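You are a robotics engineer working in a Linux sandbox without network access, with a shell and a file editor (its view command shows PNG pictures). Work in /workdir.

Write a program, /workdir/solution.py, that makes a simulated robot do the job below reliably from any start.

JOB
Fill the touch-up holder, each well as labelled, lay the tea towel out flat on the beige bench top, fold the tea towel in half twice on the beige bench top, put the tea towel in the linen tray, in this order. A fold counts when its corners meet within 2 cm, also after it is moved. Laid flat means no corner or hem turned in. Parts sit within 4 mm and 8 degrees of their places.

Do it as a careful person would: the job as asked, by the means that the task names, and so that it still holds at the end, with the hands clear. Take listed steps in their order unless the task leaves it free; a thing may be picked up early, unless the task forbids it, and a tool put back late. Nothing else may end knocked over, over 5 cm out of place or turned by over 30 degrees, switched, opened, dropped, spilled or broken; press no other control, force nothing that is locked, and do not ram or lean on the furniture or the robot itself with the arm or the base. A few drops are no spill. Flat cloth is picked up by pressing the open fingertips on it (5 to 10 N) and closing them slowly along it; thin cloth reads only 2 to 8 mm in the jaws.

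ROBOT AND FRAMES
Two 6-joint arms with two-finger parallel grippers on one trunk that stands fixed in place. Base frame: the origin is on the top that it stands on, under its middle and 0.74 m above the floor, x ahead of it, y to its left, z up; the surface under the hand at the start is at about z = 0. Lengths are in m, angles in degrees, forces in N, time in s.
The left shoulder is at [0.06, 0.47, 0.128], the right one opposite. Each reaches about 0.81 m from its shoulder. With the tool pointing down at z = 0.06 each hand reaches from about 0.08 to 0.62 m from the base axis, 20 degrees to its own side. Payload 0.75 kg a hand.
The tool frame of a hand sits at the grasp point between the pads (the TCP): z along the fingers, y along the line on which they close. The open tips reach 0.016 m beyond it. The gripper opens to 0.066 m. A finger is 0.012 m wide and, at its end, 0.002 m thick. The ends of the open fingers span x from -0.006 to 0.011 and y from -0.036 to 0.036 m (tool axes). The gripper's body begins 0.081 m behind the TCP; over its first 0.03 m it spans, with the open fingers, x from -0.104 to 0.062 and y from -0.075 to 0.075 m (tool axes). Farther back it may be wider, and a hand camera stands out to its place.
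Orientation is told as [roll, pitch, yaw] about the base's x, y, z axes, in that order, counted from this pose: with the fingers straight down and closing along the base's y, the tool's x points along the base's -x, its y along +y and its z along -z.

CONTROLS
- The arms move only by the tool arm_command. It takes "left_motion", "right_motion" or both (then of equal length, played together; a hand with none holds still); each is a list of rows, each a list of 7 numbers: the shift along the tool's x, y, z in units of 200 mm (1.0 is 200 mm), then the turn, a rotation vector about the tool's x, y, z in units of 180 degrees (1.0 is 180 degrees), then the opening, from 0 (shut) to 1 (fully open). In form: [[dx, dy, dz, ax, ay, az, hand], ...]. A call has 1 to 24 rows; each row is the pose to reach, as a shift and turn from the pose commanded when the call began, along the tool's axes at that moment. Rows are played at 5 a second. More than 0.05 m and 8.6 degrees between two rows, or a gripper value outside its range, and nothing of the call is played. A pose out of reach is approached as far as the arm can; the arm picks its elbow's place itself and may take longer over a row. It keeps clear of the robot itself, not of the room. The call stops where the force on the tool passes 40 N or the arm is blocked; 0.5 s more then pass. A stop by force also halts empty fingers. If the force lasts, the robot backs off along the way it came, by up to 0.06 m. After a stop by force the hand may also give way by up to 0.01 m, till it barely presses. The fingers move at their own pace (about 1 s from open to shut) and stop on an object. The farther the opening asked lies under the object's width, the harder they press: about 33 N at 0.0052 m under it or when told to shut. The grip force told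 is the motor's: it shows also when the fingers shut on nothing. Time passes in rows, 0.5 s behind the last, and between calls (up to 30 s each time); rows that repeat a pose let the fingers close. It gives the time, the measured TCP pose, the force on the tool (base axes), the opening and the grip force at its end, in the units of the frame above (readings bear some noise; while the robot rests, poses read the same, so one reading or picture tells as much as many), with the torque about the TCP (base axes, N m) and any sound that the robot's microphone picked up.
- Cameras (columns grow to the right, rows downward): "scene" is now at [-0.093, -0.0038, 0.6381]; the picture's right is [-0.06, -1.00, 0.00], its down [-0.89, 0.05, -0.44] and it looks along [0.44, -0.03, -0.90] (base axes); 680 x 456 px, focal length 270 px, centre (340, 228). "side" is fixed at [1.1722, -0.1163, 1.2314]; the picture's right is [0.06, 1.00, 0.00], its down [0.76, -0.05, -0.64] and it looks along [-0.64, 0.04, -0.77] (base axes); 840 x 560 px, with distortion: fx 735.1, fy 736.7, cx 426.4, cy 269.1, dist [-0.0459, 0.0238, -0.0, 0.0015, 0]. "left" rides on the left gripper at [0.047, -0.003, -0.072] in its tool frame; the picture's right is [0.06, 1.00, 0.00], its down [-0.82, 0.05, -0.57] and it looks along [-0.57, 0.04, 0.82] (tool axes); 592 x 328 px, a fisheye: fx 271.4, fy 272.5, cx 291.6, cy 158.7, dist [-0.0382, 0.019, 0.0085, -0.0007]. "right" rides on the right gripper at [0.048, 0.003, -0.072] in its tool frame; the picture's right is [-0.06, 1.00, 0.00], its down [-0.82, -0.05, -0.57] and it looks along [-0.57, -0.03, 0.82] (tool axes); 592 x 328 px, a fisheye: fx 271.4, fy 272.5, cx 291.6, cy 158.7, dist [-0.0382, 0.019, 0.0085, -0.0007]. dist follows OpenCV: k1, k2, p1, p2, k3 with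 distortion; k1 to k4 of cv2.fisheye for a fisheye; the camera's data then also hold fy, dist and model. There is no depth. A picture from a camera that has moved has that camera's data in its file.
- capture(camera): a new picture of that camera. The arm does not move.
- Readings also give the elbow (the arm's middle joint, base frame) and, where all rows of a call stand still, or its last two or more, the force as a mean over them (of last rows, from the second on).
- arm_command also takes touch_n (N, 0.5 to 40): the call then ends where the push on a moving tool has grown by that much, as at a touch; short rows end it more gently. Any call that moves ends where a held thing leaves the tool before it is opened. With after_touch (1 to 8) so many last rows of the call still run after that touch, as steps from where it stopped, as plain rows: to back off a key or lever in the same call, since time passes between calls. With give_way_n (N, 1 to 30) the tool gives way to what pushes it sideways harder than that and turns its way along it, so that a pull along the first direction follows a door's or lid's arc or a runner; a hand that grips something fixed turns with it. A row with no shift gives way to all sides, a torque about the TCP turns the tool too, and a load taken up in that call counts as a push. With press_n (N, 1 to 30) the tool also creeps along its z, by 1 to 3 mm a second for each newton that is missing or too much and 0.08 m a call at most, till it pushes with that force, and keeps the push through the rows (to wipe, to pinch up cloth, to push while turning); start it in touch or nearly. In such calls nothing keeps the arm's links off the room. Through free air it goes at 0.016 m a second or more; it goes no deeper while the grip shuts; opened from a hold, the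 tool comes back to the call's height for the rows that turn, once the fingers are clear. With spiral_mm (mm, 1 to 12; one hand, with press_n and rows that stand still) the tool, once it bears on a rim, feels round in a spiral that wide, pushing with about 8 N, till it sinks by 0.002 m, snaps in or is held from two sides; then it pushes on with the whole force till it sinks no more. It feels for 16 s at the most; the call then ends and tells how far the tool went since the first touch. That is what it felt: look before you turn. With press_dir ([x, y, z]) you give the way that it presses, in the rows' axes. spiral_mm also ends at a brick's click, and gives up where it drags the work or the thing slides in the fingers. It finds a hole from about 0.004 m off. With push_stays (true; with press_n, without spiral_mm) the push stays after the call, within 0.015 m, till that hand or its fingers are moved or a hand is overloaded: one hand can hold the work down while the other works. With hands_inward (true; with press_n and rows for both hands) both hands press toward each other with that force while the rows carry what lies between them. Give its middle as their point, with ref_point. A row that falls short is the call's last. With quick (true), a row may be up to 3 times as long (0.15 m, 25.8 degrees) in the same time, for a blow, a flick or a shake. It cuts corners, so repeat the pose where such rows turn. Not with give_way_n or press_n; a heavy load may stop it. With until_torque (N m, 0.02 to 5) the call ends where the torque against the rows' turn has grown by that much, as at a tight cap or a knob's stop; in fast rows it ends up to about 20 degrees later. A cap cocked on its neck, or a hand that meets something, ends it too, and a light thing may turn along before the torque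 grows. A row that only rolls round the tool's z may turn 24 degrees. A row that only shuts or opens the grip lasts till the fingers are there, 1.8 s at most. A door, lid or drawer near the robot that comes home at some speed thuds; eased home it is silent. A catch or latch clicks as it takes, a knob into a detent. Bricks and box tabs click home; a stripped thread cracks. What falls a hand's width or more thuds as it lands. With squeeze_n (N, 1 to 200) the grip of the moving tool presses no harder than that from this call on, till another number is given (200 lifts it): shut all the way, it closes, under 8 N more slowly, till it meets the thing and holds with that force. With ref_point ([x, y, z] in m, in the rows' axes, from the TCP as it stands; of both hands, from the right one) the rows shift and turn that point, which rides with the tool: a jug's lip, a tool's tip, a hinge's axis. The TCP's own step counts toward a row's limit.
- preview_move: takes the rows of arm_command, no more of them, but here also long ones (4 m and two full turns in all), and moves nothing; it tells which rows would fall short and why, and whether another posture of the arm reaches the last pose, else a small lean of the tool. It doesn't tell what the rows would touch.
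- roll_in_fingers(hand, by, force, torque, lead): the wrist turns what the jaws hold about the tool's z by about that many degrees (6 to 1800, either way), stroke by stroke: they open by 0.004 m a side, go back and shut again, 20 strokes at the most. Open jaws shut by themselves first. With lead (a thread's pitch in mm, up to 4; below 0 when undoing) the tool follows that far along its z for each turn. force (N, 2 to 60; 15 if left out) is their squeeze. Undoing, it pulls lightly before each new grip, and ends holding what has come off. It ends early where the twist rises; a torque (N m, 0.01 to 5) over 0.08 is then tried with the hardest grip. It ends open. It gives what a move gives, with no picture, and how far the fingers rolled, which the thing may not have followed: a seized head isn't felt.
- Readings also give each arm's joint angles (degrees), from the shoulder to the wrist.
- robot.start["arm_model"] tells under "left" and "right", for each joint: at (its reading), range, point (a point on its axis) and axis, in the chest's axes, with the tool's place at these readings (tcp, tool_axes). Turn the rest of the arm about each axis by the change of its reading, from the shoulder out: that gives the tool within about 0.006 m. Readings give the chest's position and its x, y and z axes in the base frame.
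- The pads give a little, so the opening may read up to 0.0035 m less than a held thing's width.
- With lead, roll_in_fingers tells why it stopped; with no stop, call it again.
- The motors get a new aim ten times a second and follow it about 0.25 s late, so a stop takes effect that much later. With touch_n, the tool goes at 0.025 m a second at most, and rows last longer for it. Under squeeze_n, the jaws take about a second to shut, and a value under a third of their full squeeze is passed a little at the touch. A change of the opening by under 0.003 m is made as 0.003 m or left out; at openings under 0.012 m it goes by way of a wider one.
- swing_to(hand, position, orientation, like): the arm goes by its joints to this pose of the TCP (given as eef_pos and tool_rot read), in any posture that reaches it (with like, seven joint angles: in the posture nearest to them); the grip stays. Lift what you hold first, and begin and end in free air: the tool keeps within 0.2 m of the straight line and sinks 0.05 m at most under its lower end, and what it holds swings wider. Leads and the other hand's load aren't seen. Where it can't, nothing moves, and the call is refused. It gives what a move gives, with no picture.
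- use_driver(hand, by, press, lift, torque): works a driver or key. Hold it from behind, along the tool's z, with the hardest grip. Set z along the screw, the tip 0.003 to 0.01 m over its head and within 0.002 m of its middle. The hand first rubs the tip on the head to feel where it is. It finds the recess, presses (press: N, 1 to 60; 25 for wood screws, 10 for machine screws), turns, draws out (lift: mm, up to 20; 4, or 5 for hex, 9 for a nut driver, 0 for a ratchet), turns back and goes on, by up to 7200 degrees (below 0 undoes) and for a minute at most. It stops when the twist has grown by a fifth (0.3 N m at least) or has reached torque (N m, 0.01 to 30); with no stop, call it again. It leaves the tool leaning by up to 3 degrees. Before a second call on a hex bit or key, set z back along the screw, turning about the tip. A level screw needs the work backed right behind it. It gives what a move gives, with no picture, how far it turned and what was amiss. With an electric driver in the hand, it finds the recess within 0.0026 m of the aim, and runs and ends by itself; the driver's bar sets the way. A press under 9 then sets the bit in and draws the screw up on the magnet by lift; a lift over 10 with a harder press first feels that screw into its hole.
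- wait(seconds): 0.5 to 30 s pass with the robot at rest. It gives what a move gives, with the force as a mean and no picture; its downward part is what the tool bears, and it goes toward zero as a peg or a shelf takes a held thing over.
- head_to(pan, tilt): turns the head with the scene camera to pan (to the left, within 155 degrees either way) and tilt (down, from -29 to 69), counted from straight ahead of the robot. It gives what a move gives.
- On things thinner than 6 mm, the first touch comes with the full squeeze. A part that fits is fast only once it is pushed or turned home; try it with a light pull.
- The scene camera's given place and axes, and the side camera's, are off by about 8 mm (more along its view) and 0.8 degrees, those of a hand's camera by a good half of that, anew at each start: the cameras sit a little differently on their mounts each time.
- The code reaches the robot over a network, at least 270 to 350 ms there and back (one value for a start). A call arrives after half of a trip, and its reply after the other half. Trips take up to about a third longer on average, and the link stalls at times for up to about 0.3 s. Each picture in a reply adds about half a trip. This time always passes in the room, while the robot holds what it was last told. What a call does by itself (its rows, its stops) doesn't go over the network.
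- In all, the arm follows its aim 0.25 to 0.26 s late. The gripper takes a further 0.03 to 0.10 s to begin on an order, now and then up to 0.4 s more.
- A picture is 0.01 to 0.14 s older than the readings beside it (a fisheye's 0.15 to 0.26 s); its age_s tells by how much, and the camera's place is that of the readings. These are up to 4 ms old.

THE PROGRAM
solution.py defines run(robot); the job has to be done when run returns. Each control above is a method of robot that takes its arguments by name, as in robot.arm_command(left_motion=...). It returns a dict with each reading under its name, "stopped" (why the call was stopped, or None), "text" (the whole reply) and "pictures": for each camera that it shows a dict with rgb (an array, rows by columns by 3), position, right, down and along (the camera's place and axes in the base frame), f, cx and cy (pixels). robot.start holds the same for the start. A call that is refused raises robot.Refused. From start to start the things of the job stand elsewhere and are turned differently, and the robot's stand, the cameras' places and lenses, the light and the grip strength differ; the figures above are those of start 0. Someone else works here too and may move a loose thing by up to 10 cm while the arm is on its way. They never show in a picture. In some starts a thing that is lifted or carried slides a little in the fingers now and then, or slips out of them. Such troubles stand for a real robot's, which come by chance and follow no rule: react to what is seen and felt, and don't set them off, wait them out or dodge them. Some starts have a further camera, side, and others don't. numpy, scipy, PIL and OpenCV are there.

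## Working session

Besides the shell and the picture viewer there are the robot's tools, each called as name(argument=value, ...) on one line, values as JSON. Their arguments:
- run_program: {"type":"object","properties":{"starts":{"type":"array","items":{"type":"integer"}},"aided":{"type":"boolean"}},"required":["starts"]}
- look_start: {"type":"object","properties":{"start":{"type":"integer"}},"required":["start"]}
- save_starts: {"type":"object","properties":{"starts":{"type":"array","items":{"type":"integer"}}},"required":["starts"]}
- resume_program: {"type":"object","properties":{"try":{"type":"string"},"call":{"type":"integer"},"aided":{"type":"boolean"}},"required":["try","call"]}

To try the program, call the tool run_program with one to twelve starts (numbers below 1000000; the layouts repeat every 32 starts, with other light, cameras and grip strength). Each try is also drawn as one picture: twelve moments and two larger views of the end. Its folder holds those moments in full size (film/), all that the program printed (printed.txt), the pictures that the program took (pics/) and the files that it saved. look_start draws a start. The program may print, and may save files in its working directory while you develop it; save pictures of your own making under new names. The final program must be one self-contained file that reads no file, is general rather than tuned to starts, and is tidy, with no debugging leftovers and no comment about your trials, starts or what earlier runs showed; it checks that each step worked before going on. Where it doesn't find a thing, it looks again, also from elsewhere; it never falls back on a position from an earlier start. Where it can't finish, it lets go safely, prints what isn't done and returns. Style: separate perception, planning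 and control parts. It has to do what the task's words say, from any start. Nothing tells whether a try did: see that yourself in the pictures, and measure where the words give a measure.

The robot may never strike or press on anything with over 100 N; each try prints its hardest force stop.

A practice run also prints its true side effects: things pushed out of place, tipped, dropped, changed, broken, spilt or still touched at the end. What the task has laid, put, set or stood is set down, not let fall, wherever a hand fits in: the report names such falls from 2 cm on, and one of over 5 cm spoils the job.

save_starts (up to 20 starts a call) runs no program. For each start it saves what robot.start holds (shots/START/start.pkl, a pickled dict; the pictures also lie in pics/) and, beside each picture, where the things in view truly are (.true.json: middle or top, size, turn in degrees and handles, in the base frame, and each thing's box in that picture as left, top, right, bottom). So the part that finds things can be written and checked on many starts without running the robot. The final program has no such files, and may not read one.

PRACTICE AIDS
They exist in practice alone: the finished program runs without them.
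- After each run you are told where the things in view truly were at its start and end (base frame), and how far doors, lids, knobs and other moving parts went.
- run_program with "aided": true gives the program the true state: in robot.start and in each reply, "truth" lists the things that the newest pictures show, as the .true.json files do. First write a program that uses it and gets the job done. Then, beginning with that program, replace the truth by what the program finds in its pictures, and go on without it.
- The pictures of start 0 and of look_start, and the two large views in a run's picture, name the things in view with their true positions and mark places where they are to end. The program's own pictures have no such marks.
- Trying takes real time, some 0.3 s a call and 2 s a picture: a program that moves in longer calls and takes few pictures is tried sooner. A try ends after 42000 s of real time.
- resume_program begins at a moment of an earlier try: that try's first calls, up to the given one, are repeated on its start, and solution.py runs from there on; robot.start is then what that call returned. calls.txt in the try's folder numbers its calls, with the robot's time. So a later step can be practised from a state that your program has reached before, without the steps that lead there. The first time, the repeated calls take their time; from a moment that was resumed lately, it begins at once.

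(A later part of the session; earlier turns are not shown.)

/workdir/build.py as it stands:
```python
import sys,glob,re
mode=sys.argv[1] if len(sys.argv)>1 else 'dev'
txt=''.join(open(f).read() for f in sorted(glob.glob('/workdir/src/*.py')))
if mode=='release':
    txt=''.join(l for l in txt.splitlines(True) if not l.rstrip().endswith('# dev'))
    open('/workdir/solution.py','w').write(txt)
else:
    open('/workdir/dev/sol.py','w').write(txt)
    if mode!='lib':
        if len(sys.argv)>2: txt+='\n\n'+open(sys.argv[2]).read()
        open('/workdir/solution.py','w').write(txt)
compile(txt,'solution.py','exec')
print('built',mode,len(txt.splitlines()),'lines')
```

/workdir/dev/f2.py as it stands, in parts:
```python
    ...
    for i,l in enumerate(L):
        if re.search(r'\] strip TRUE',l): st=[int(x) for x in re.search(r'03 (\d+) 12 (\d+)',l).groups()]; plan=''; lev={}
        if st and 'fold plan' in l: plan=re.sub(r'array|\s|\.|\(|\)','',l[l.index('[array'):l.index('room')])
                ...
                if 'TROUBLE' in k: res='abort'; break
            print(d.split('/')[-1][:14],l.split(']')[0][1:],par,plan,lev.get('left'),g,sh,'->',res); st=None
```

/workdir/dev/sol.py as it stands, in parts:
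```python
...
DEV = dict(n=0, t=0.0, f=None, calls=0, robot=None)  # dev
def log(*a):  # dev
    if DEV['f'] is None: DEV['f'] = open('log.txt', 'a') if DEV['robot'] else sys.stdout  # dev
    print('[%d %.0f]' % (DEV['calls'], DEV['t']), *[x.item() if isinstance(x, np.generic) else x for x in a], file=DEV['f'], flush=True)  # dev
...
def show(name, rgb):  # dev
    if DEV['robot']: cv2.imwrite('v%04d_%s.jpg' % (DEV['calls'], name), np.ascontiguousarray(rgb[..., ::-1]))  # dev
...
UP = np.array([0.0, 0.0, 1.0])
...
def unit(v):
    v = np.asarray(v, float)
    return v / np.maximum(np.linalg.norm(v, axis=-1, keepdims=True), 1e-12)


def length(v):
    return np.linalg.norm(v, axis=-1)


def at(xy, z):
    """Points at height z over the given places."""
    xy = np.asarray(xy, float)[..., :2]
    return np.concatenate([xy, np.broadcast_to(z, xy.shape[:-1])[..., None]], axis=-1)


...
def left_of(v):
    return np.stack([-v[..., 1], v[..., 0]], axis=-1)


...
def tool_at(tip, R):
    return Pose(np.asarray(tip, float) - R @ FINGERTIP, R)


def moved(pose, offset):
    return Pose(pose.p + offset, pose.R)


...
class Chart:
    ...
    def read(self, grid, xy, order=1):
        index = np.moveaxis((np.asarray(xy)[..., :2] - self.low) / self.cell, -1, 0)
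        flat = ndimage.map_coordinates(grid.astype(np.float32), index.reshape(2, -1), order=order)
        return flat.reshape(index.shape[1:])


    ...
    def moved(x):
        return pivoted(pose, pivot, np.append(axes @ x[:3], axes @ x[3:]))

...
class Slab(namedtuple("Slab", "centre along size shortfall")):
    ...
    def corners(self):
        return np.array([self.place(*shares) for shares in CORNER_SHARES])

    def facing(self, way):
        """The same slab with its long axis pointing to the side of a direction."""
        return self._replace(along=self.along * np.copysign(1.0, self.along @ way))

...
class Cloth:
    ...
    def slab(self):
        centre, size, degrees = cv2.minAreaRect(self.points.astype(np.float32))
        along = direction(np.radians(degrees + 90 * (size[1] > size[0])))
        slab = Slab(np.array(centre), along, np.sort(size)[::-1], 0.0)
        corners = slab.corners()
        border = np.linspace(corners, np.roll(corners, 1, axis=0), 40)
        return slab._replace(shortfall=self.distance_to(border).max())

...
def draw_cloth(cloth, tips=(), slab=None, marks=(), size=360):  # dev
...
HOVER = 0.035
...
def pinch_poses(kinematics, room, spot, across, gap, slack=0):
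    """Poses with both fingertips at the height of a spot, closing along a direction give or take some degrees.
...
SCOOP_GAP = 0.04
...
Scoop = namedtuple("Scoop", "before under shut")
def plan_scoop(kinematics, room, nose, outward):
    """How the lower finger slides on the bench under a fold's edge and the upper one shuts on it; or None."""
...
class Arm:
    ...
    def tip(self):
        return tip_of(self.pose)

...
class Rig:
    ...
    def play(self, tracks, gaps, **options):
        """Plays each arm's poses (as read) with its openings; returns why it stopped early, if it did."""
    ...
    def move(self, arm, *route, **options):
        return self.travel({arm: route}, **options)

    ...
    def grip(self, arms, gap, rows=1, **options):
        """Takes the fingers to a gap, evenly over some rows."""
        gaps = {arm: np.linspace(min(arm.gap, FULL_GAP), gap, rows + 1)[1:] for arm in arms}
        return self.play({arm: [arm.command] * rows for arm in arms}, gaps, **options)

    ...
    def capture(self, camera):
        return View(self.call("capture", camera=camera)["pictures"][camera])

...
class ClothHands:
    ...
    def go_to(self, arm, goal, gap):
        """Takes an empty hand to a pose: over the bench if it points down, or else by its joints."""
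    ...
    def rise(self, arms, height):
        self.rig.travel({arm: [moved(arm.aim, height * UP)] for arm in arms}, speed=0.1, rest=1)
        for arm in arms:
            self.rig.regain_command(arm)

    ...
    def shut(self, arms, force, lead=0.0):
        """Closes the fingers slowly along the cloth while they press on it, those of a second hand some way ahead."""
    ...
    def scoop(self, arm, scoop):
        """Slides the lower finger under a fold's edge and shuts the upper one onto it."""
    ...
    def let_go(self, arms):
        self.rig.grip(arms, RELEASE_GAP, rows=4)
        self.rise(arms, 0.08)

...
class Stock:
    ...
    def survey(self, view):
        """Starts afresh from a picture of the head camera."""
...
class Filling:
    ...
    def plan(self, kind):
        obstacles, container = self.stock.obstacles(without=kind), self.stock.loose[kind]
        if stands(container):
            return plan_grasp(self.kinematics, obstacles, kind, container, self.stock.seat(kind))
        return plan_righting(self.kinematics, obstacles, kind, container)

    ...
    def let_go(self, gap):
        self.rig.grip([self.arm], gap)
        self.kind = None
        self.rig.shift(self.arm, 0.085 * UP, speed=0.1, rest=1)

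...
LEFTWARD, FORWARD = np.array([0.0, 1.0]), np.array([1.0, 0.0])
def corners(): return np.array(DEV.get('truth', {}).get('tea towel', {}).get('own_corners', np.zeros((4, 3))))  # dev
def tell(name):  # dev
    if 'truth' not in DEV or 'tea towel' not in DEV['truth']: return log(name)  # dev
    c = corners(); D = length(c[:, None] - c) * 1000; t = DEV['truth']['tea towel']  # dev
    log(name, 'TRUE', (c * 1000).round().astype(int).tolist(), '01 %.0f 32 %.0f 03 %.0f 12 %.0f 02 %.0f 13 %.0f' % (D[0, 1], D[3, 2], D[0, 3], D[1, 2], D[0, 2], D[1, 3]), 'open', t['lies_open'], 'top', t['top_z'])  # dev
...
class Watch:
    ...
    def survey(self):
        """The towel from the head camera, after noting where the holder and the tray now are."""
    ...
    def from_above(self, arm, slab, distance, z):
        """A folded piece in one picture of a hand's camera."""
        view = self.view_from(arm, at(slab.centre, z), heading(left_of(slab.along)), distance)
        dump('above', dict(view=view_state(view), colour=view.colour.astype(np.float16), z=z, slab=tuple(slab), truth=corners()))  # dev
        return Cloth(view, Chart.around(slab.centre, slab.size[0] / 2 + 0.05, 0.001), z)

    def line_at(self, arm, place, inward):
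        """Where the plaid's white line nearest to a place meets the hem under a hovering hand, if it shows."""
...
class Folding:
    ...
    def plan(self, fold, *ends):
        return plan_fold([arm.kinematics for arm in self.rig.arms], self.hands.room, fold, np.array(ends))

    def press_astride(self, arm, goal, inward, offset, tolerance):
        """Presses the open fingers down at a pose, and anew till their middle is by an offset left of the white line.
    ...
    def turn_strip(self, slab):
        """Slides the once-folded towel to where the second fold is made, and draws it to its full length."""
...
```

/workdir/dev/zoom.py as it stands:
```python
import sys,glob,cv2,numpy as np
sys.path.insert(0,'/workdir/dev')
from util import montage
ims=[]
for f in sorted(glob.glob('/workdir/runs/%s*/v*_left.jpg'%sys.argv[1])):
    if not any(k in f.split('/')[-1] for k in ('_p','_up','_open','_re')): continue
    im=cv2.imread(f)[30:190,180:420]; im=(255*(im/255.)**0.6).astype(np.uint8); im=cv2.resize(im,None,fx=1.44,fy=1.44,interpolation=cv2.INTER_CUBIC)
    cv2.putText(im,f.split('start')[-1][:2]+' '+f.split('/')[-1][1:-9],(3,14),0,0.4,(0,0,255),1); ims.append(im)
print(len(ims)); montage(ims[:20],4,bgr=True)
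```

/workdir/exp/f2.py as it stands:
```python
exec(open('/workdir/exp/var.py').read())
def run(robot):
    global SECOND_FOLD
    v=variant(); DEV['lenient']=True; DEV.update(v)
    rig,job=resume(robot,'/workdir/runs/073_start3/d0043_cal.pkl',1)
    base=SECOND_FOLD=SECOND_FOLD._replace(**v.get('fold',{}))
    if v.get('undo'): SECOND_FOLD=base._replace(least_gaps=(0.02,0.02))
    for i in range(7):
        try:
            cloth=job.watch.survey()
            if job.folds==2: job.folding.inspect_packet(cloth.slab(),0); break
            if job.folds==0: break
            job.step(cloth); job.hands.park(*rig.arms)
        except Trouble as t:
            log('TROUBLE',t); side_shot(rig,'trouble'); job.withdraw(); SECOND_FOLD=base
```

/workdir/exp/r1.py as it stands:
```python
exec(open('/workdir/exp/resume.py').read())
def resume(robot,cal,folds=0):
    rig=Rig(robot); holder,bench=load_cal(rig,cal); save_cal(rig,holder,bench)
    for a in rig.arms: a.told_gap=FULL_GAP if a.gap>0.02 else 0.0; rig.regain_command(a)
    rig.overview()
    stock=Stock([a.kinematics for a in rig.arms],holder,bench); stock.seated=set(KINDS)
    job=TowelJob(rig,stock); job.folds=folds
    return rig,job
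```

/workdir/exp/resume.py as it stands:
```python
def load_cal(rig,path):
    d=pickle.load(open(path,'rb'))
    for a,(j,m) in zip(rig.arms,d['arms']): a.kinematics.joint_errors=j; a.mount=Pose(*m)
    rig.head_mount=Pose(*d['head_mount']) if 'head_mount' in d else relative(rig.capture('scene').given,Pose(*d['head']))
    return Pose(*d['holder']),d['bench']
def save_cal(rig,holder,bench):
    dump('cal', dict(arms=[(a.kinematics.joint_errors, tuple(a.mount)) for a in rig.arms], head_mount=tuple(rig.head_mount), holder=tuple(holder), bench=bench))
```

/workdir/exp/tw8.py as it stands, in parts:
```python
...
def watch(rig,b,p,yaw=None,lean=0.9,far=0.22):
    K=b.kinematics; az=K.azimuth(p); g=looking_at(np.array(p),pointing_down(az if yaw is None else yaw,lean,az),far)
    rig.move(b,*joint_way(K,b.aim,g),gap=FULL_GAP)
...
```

View /workdir/tmp/a.png

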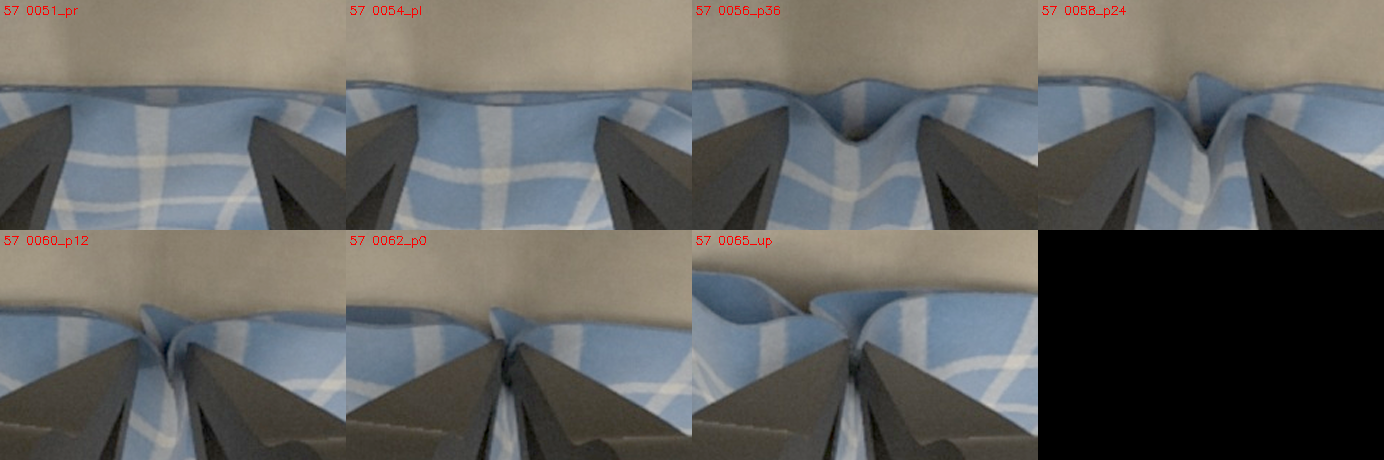

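```bash
cd /workdir && python3 - <<'E'
s=open('dev/f2.py').read()
s=s.replace("plan=''; lev={}","plan=''; lev={}; c=np.array(eval(re.search(r'TRUE (\\[\\[.*?\\]\\])',l).group(1))); top=(0,3) if c[0,2]+c[3,2]>c[1,2]+c[2,2] else (1,2); far=max(top,key=lambda i:c[i,0]); cls='AB'[far%2]+str(far)+str(c[:,2].tolist()).replace(' ','')")
s=s.replace("par,plan,lev.get('left'),","cls,par,plan[:9],")
open('dev/f2.py','w').write(s)
E
python3 dev/f2.py '067*' '07*' '08*' | grep -v "07[4-7]_" | cut -c1-170 | sort -k4,4
```

```text
082_start34 576 985 A0[1,1,1,5] i=0.012 g=0.054 l=0.012 [[25,-96] [0.0026, 0.0029] [32, 17] -> abort
089_start44 614 1097 A0[2,1,1,3] is=(0.018, 0.012) g=0.048 l=0.012 [[20,86], [0.0038, 0.0032] [54, 41] -> 4 23 25 6 2 28
082_start34 627 1081 A0[2,1,1,5] i=0.012 g=0.054 l=0.012 [[30,-93] [0.0036, 0.0034] [32, 37] -> 3 13 19 9 9 20
082_start37 689 1219 A0[23,20,1,1] i=0.012 g=0.054 l=0.012 [[25,-90] [0.0026, 0.003] [41, 39] -> abort
082_start37 738 1318 A0[24,21,1,1] i=0.012 g=0.054 l=0.012 [[25,-90] [0.0024, 0.0034] [52, 52] -> abort
082_start37 789 1416 A0[24,21,1,1] i=0.012 g=0.054 l=0.012 [[25,-89] [0.0051, 0.0035] [41, 34] -> 13 74 85 16 14 89
082_start37 547 970 A0[24,22,1,1] i=0.012 g=0.054 l=0.012 [[25,-95] [0.0024, 0.003] [29, 20] -> abort
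089_start49 546 981 A0[3,1,1,10] is=(0.018, 0.012) g=0.048 l=0.012 [[20,-97] [0.0029, 0.0027] [60, 47] -> 135 27 20 123 17 149
073_start3 430 747 A0[3,1,1,3] i=0.012 g=0.054 [[25,-92] [0.0044, 0.0034] [45, 44] -> 12 5 15 18 14 22
080_start3 78 801 A0[3,1,1,3] i=0.012 g=0.054 l=0.012 [[25,-94] [0.0048, 0.0044] [49, 45] -> 27 5 22 5 26 8
081_start3 114 837 A0[3,1,1,3] i=0.012 g=0.054 l=0.012 [[25,-96] [0.0048, 0.0027] [39, 37] -> 9 6 6 5 8 10
088_start39 701 1235 A0[3,1,1,3] i=0.012 g=0.048 l=0.012 [[20,-95] [0.0048, 0.0036] [32, 32] -> 3 4 8 6 5 10
089_start45 574 1035 A0[3,1,1,3] is=(0.018, 0.012) g=0.048 l=0.012 [[20,87], [0.0024, 0.0036] [34, 29] -> 111 99 3 18 101 110
089_start60 671 1206 A0[3,1,1,3] is=(0.018, 0.012) g=0.048 l=0.012 [[10,85], [0.0027, 0.0032] [33, 22] -> 114 103 6 8 108 109
073_start10 616 1072 A0[3,1,1,5] i=0.012 g=0.054 [[25,-97] [0.0025, 0.005] [55, 44] -> 203 71 72 61 143 132
088_start41 658 1168 A0[5,1,1,2] i=0.012 g=0.048 l=0.012 [[25,-95] [0.0024, 0.0036] [29, 20] -> abort
089_start51 609 1122 A0[5,1,1,5] is=(0.018, 0.012) g=0.048 l=0.012 [[20,-95] [0.0037, 0.0034] [42, 36] -> 91 112 52 13 89 114
084_start39 551 1000 A0[5,3,1,2] i=0.012 g=0.048 l=0.012 [[20,-96] [0.0024, 0.0032] [35, 33] -> abort
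084_start39 601 1095 A0[5,3,1,2] i=0.012 g=0.048 l=0.012 [[15,81], [0.0064, 0.004] [24, 23] -> 2 8 11 6 8 9
088_start41 736 1301 A0[6,1,1,2] i=0.012 g=0.048 l=0.012 [[25,-92] [0.0028, 0.0028] [34, 27] -> abort
089_start57 524 964 A0[6,1,1,4] is=(0.018, 0.012) g=0.048 l=0.012 [[25,-100 [0.0024, 0.0027] [25, 22] -> 139 20 20 100 39 119
082_start38 580 1002 A0[7,1,1,5] i=0.012 g=0.054 l=0.012 [[25,-98] [0.0057, 0.0034] [21, 21] -> 6 23 22 10 14 20
082_start54 626 1093 A0[7,1,1,9] i=0.012 g=0.054 l=0.012 [[25,-98] [0.0019, 0.0028] [39, 31] -> abort
082_start54 668 1180 A0[8,1,1,10] i=0.012 g=0.054 l=0.012 [[20,-97] [0.0025, 0.0028] [29, 25] -> abort
088_start38 641 1128 A0[9,1,1,3] i=0.012 g=0.048 l=0.012 [[20,-95] [0.0049, 0.0034] [39, 31] -> 10 8 12 6 10 9
082_start54 743 1303 A0[9,1,1,9] i=0.012 g=0.054 l=0.012 [[20,-97] [0.0025, 0.0037] [30, 19] -> abort
082_start54 802 1410 A0[9,1,1,9] i=0.012 g=0.054 l=0.012 [[25,-92] [0.0028, 0.0028] [1, 2] -> abort
082_start40 638 1146 B1[1,2,3,1] i=0.012 g=0.054 l=0.012 [[25,-98] [0.0051, 0.0055] [28, 27] -> 4 21 16 22 22 20
088_start33 622 1123 B1[1,3,3,1] i=0.012 g=0.048 l=0.012 [[25,-94] [0.0025, 0.0037] [33, 36] -> abort
088_start33 665 1218 B1[1,3,3,1] i=0.012 g=0.048 l=0.012 [[15,87], [0.005, 0.0047] [52, 51] -> 6 9 29 20 23 25
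088_start37 498 883 B1[1,3,3,1] i=0.012 g=0.048 l=0.012 [[20,-94] [0.0034, 0.0043] [38, 40] -> 5 4 5 5 8 4
089_start35 536 978 B1[1,3,3,1] is=(0.018, 0.012) g=0.048 l=0.012 [[10,85], [0.0042, 0.0067] [34, 37] -> 4 5 5 9 9 4
089_start42 529 983 B1[1,3,3,1] is=(0.018, 0.012) g=0.048 l=0.012 [[20,82], [0.0066, 0.0043] [39, 48] -> 5 26 3 25 28 6
082_start52 574 961 B1[1,6,4,1] i=0.012 g=0.054 l=0.012 [[25,-98] [0.0087, 0.0038] [21, 22] -> 8 19 8 17 19 14
088_start36 545 966 B1[1,8,5,1] i=0.012 g=0.048 l=0.012 [[15,82], [0.0047, 0.0034] [33, 33] -> 9 3 2 13 4 11
082_start37 605 1077 B1[19,19,1,1] i=0.012 g=0.054 l=0.012 [[25,-90] [0.0022, 0.0064] [38, 39] -> abort
070_start0 103 900 B1[4,8,2,1] i=0.012 g=0.054 [[30,-95] [0.0076, 0.0045] [43, 44] -> 11 12 10 12 13 17
067_start0 31 890 B1[5,7,3,1] i=0.012 g=0.0032 [[25,-97] [0.0061, 0.0024] [array([0.3209, 0.0423, [37, 36] -> 8 17 4 13 18 9
089_start47 705 1284 B1[9,12,2,1] is=(0.018, 0.012) g=0.048 l=0.012 [[20,85], [0.0027, 0.0034] [37, 42] -> 100 136 8 36 136 101
082_start43 710 1256 B3[3,1,1,3] i=0.012 g=0.054 l=0.012 [[25,-95] [0.0066, 0.003] [35, 37] -> 19 3 16 11 17 14
```

```bash
cd /workdir && cat > exp/x5lib.py <<'E'
import glob,traceback
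def cam(rig,arm,name): show(name+'_'+arm.side, rig.capture(arm.side).rgb)
def trial(job,slab,P,n):
    self=job.folding; rig=self.rig; L,R=arms=rig.arms; hands=self.hands
    ends=np.array([slab.place(0,1),slab.place(0,-1)]); inwards=unit(ends[::-1]-ends); gap=P['gap']/1000
    poses=[p for _,p in pinch_poses(L.kinematics,hands.room,at(ends[0]+P['inset']/1000*inwards[0],0.001),left_of(inwards[0]),gap)]
    pose=next((p for p in poses if p.R[1,0]>0),poses[0])
    Rr=plan_scoop(R.kinematics,hands.room,ends[1],inwards[0]).before.R
    def scoop_at(nose):
        low=-np.sign(Rr[2,1])*Rr[:,1]*SCOOP_GAP/2
        b,u=(tool_at(at(nose-a*inwards[1],0.0)-low,Rr) for a in (0.016,-0.020)); return Scoop(b,u,moved(u,low))
    hands.go_to(L, moved(pose, HOVER * UP), gap)
    place = self.watch.line_at(L, ends[0], inwards[0])
    def press(): self.press_astride(L, moved(pose, at(place - ends[0], 0.0)), inwards[0], P.get('off',0)/1000, 0.003)
    if P.get('pin',True): press()
    if P['lift']:
        hands.go_to(R, moved(scoop_at(ends[1]).before, HOVER * UP), SCOOP_GAP)
        sc=scoop_at(self.watch.line_at(R, ends[1], inwards[1]))
        hands.scoop(R,sc); held=R.pose
        rig.move(R,moved(held,(P['lift']/1000+0.012)*UP),speed=0.05,rest=1)
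    if not P.get('pin',True): cam(rig,L,'pl%d'%n); press()
    c0=corners(); ins=(L.tip[:2]-place)@inwards[0]
    for g in (gap-0.012,gap-0.024):
        course=np.array([g+0.008,g+0.004,g])
        rig.play({L:[L.command]*len(course)},{L:course},press_n=P.get('force',7),press_dir=L.down)
        cam(rig,L,'p%d_%d'%(n,g*1000))
    hands.shut([L],P.get('force',7)); cam(rig,L,'p%d_0'%n); c=corners()
    d=lambda c:np.array([length(c[0]-c[3]),length(c[1]-c[2])])
    log('TRIAL',n,P,'| %.1f %.1f'%(L.gap*1000,R.gap*1000),'| ins %.0f f %.0f'%(ins*1000,L.force[2]),'short',((d(c0)-d(c))*1000).round(),'dist',(length(c-L.tip)*1000).round(),'z',(c[:,2]*1000).round())
    rig.grip([L], 0.03, rows=3); hands.rise([L],0.07)
    if P['lift']:
        rig.move(R,moved(held,0.008*UP),speed=0.05); rig.move(R,moved(sc.under,0.012*UP),speed=0.03,gap=SCOOP_GAP); rig.move(R,moved(sc.before,0.03*UP),moved(sc.before,0.06*UP),speed=0.08)
def trials(job,rough,plist,until):
    n=0
    for P in plist:
      try:
        for k in range(3):
            if DEV['t']>until: return
            job.folding.turn_strip(rough)
            cloth=job.watch.from_above(job.rig.left,rough,0.28,0.005); slab=rough=cloth.slab().facing(FORWARD)
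            show('strip', draw_cloth(cloth, slab=slab, marks=corners())); tell('strip'); log('  size', (slab.size * 1000).round(), 'shortfall %.0f' % (slab.shortfall * 1000))
            if slab.size[1]>0.2: return
            if slab.size[0]>0.425: break
        rough=slab._replace(size=slab.size-[0.04,0]); trial(job,slab,P,n); n+=1
      except Trouble as t:
        log('TROUBLE',t); job.let_go()
E
cat > exp/x5.py <<'E'
exec(open('/workdir/exp/r1.py').read())
exec(open('/workdir/exp/x5lib.py').read())
def run(robot):
    try:
        rig,job=resume(robot,glob.glob('/workdir/runs/089_start57/*cal.pkl')[0],1)
        trials(job,job.watch.survey().slab(),eval(open('/workdir/exp/var.py').read()),1e9)
    except Exception: log('CRASH',traceback.format_exc())
E
cat > exp/var.py <<'E'
[dict(gap=33,inset=10,lift=30),dict(gap=46,inset=31,lift=40),dict(gap=24,inset=10,lift=30),dict(gap=46,inset=4,lift=0)]
E
python3 build.py dev exp/x5.py
```

```text
built dev 3281 lines
```

resume_program(try="089_start57", call=495, aided=true)

```text
start 57: the program ran to its end; ended at 1239 s after 198 calls; force stops 1, the hardest at 40 N; side effects: none; picture: runs/095_start57/film.png
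truly, at the start (base frame, m): cleaner bottle middle [0.229, 0.003, 0.053], turned -155.0 degrees; swab tube middle [0.187, 0.341, 0.043], turned 61.0 degrees; cavity paint pot middle [0.213, 0.203, 0.03], turned -113.0 degrees; primer pot middle [0.072, 0.094, 0.03], turned 124.0 degrees; thinner bottle middle [0.241, 0.087, 0.04], turned 11.0 degrees; polish jar middle [0.106, 0.016, 0.028], turned 103.0 degrees; grease pot middle [0.089, 0.256, 0.028], turned 150.0 degrees; brush tube middle [0.074, 0.32, 0.043], turned -172.0 degrees; sanding paste pot middle [0.33, 0.254, 0.028], turned -92.0 degrees; tea towel middle [0.437, -0.105, 0.022], its own corners [[0.431, -0.142, 0.001], [0.332, -0.193, 0.015], [0.477, -0.003, 0.001], [0.537, -0.145, 0.001]], 22% lying open; beige bench top top [0.26, -0.12, 0.0], turned 90.0 degrees; tray top [0.41, -0.515, 0.004], turned 90.0 degrees; touch-up holder middle [0.475, 0.22, 0.016], turned 90.0 degrees; linen tray middle [0.41, -0.515, 0.015], turned 90.0 degrees
truly, at the end (base frame, m): cleaner bottle middle [0.409, 0.161, 0.059], turned -126.0 degrees; swab tube middle [0.409, 0.221, 0.049], turned 73.0 degrees; cavity paint pot middle [0.409, 0.28, 0.036], turned -81.0 degrees; primer pot middle [0.471, 0.159, 0.036], turned 176.0 degrees; thinner bottle middle [0.47, 0.22, 0.046], turned 26.0 degrees; polish jar middle [0.472, 0.279, 0.034], turned 113.0 degrees; grease pot middle [0.532, 0.16, 0.034], turned -140.0 degrees; brush tube middle [0.531, 0.219, 0.049], turned -111.0 degrees; sanding paste pot middle [0.532, 0.278, 0.034], turned -75.0 degrees; tea towel middle [0.333, -0.067, 0.003], its own corners [[0.526, 0.008, 0.005], [0.547, -0.008, 0.001], [0.136, 0.015, 0.001], [0.138, 0.013, 0.004]],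 49% lying open; beige bench top top [0.26, -0.12, 0.0], turned 90.0 degrees; tray top [0.41, -0.515, 0.004], turned 90.0 degrees; touch-up holder middle [0.476, 0.22, 0.016], turned 90.0 degrees
```

```bash
cd /workdir; grep "TRIAL\|size\|strip\|CRASH\|TROUBLE\|ASTRIDE\|Error" runs/095*/log.txt | cut -c1-190 | head -60; python3 dev/zoom.py 095
```

```text
[16 936] strip TRUE [[549, -14, 5], [552, -12, 1], [122, 28, 1], [124, 22, 4]] 01 5 32 7 03 427 12 432 02 429 13 429 open 0.51 top 0.011
[16 936]   size [433. 144.] shortfall 9
[23 946]   ASTRIDE left 3.8 want 0.0 by joints [4.6 5.1]
[35 963]   ASTRIDE left -5.5 want 0.0 by joints [-3.1  2.7]
[42 973]   ASTRIDE left 5.5 want 0.0 by joints [ 6.2 -0.9]
[50 984]   ASTRIDE left -4.8 want 0.0 by joints [-3.1  1. ]
[66 1011] TRIAL 0 {'gap': 33, 'inset': 10, 'lift': 30} | 0.0 1.9 | ins 12 f 9 short [4. 4.] dist [211. 215. 205. 202.] z [5. 1. 1. 4.]
[85 1044] strip TRUE [[557, -15, 4], [561, -14, 1], [129, 18, 1], [131, 12, 4]] 01 5 32 7 03 427 12 433 02 429 13 431 open 0.51 top 0.013
[85 1044]   size [437. 144.] shortfall 12
[93 1056]   ASTRIDE left 1.2 want 0.0 by joints [0.3 1.4]
[109 1086] TRIAL 1 {'gap': 46, 'inset': 31, 'lift': 40} | 2.1 0.0 | ins 25 f 7 short [39. 22.] dist [197. 207. 205. 194.] z [6. 1. 1. 4.]
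[128 1126] strip TRUE [[571, -7, 6], [581, -11, 1], [147, 29, 1], [158, 27, 4]] 01 12 32 12 03 414 12 436 02 426 13 425 open 0.51 top 0.016
[128 1126]   size [433. 146.] shortfall 7
[135 1136]   ASTRIDE left None want 0.0 by joints [3.9 2.4]
[145 1149]   ASTRIDE left None want 0.0 by joints [-2.   4.7]
[161 1178] TRIAL 2 {'gap': 24, 'inset': 10, 'lift': 30} | 0.0 1.9 | ins 15 f 8 short [1. 2.] dist [205. 216. 206. 197.] z [7. 1. 1. 4.]
[181 1212] strip TRUE [[544, -12, 6], [555, -14, 1], [124, 8, 1], [117, -3, 4]] 01 12 32 13 03 427 12 432 02 421 13 438 open 0.5 top 0.015
[181 1212]   size [441. 146.] shortfall 16
[189 1224]   ASTRIDE left 1.3 want 0.0 by joints [2.1 4.2]
[195 1233] TRIAL 3 {'gap': 46, 'inset': 4, 'lift': 0} | 1.9 0.0 | ins 8 f 9 short [39. 18.] dist [195. 216. 195. 193.] z [5. 1. 1. 4.]
12
```

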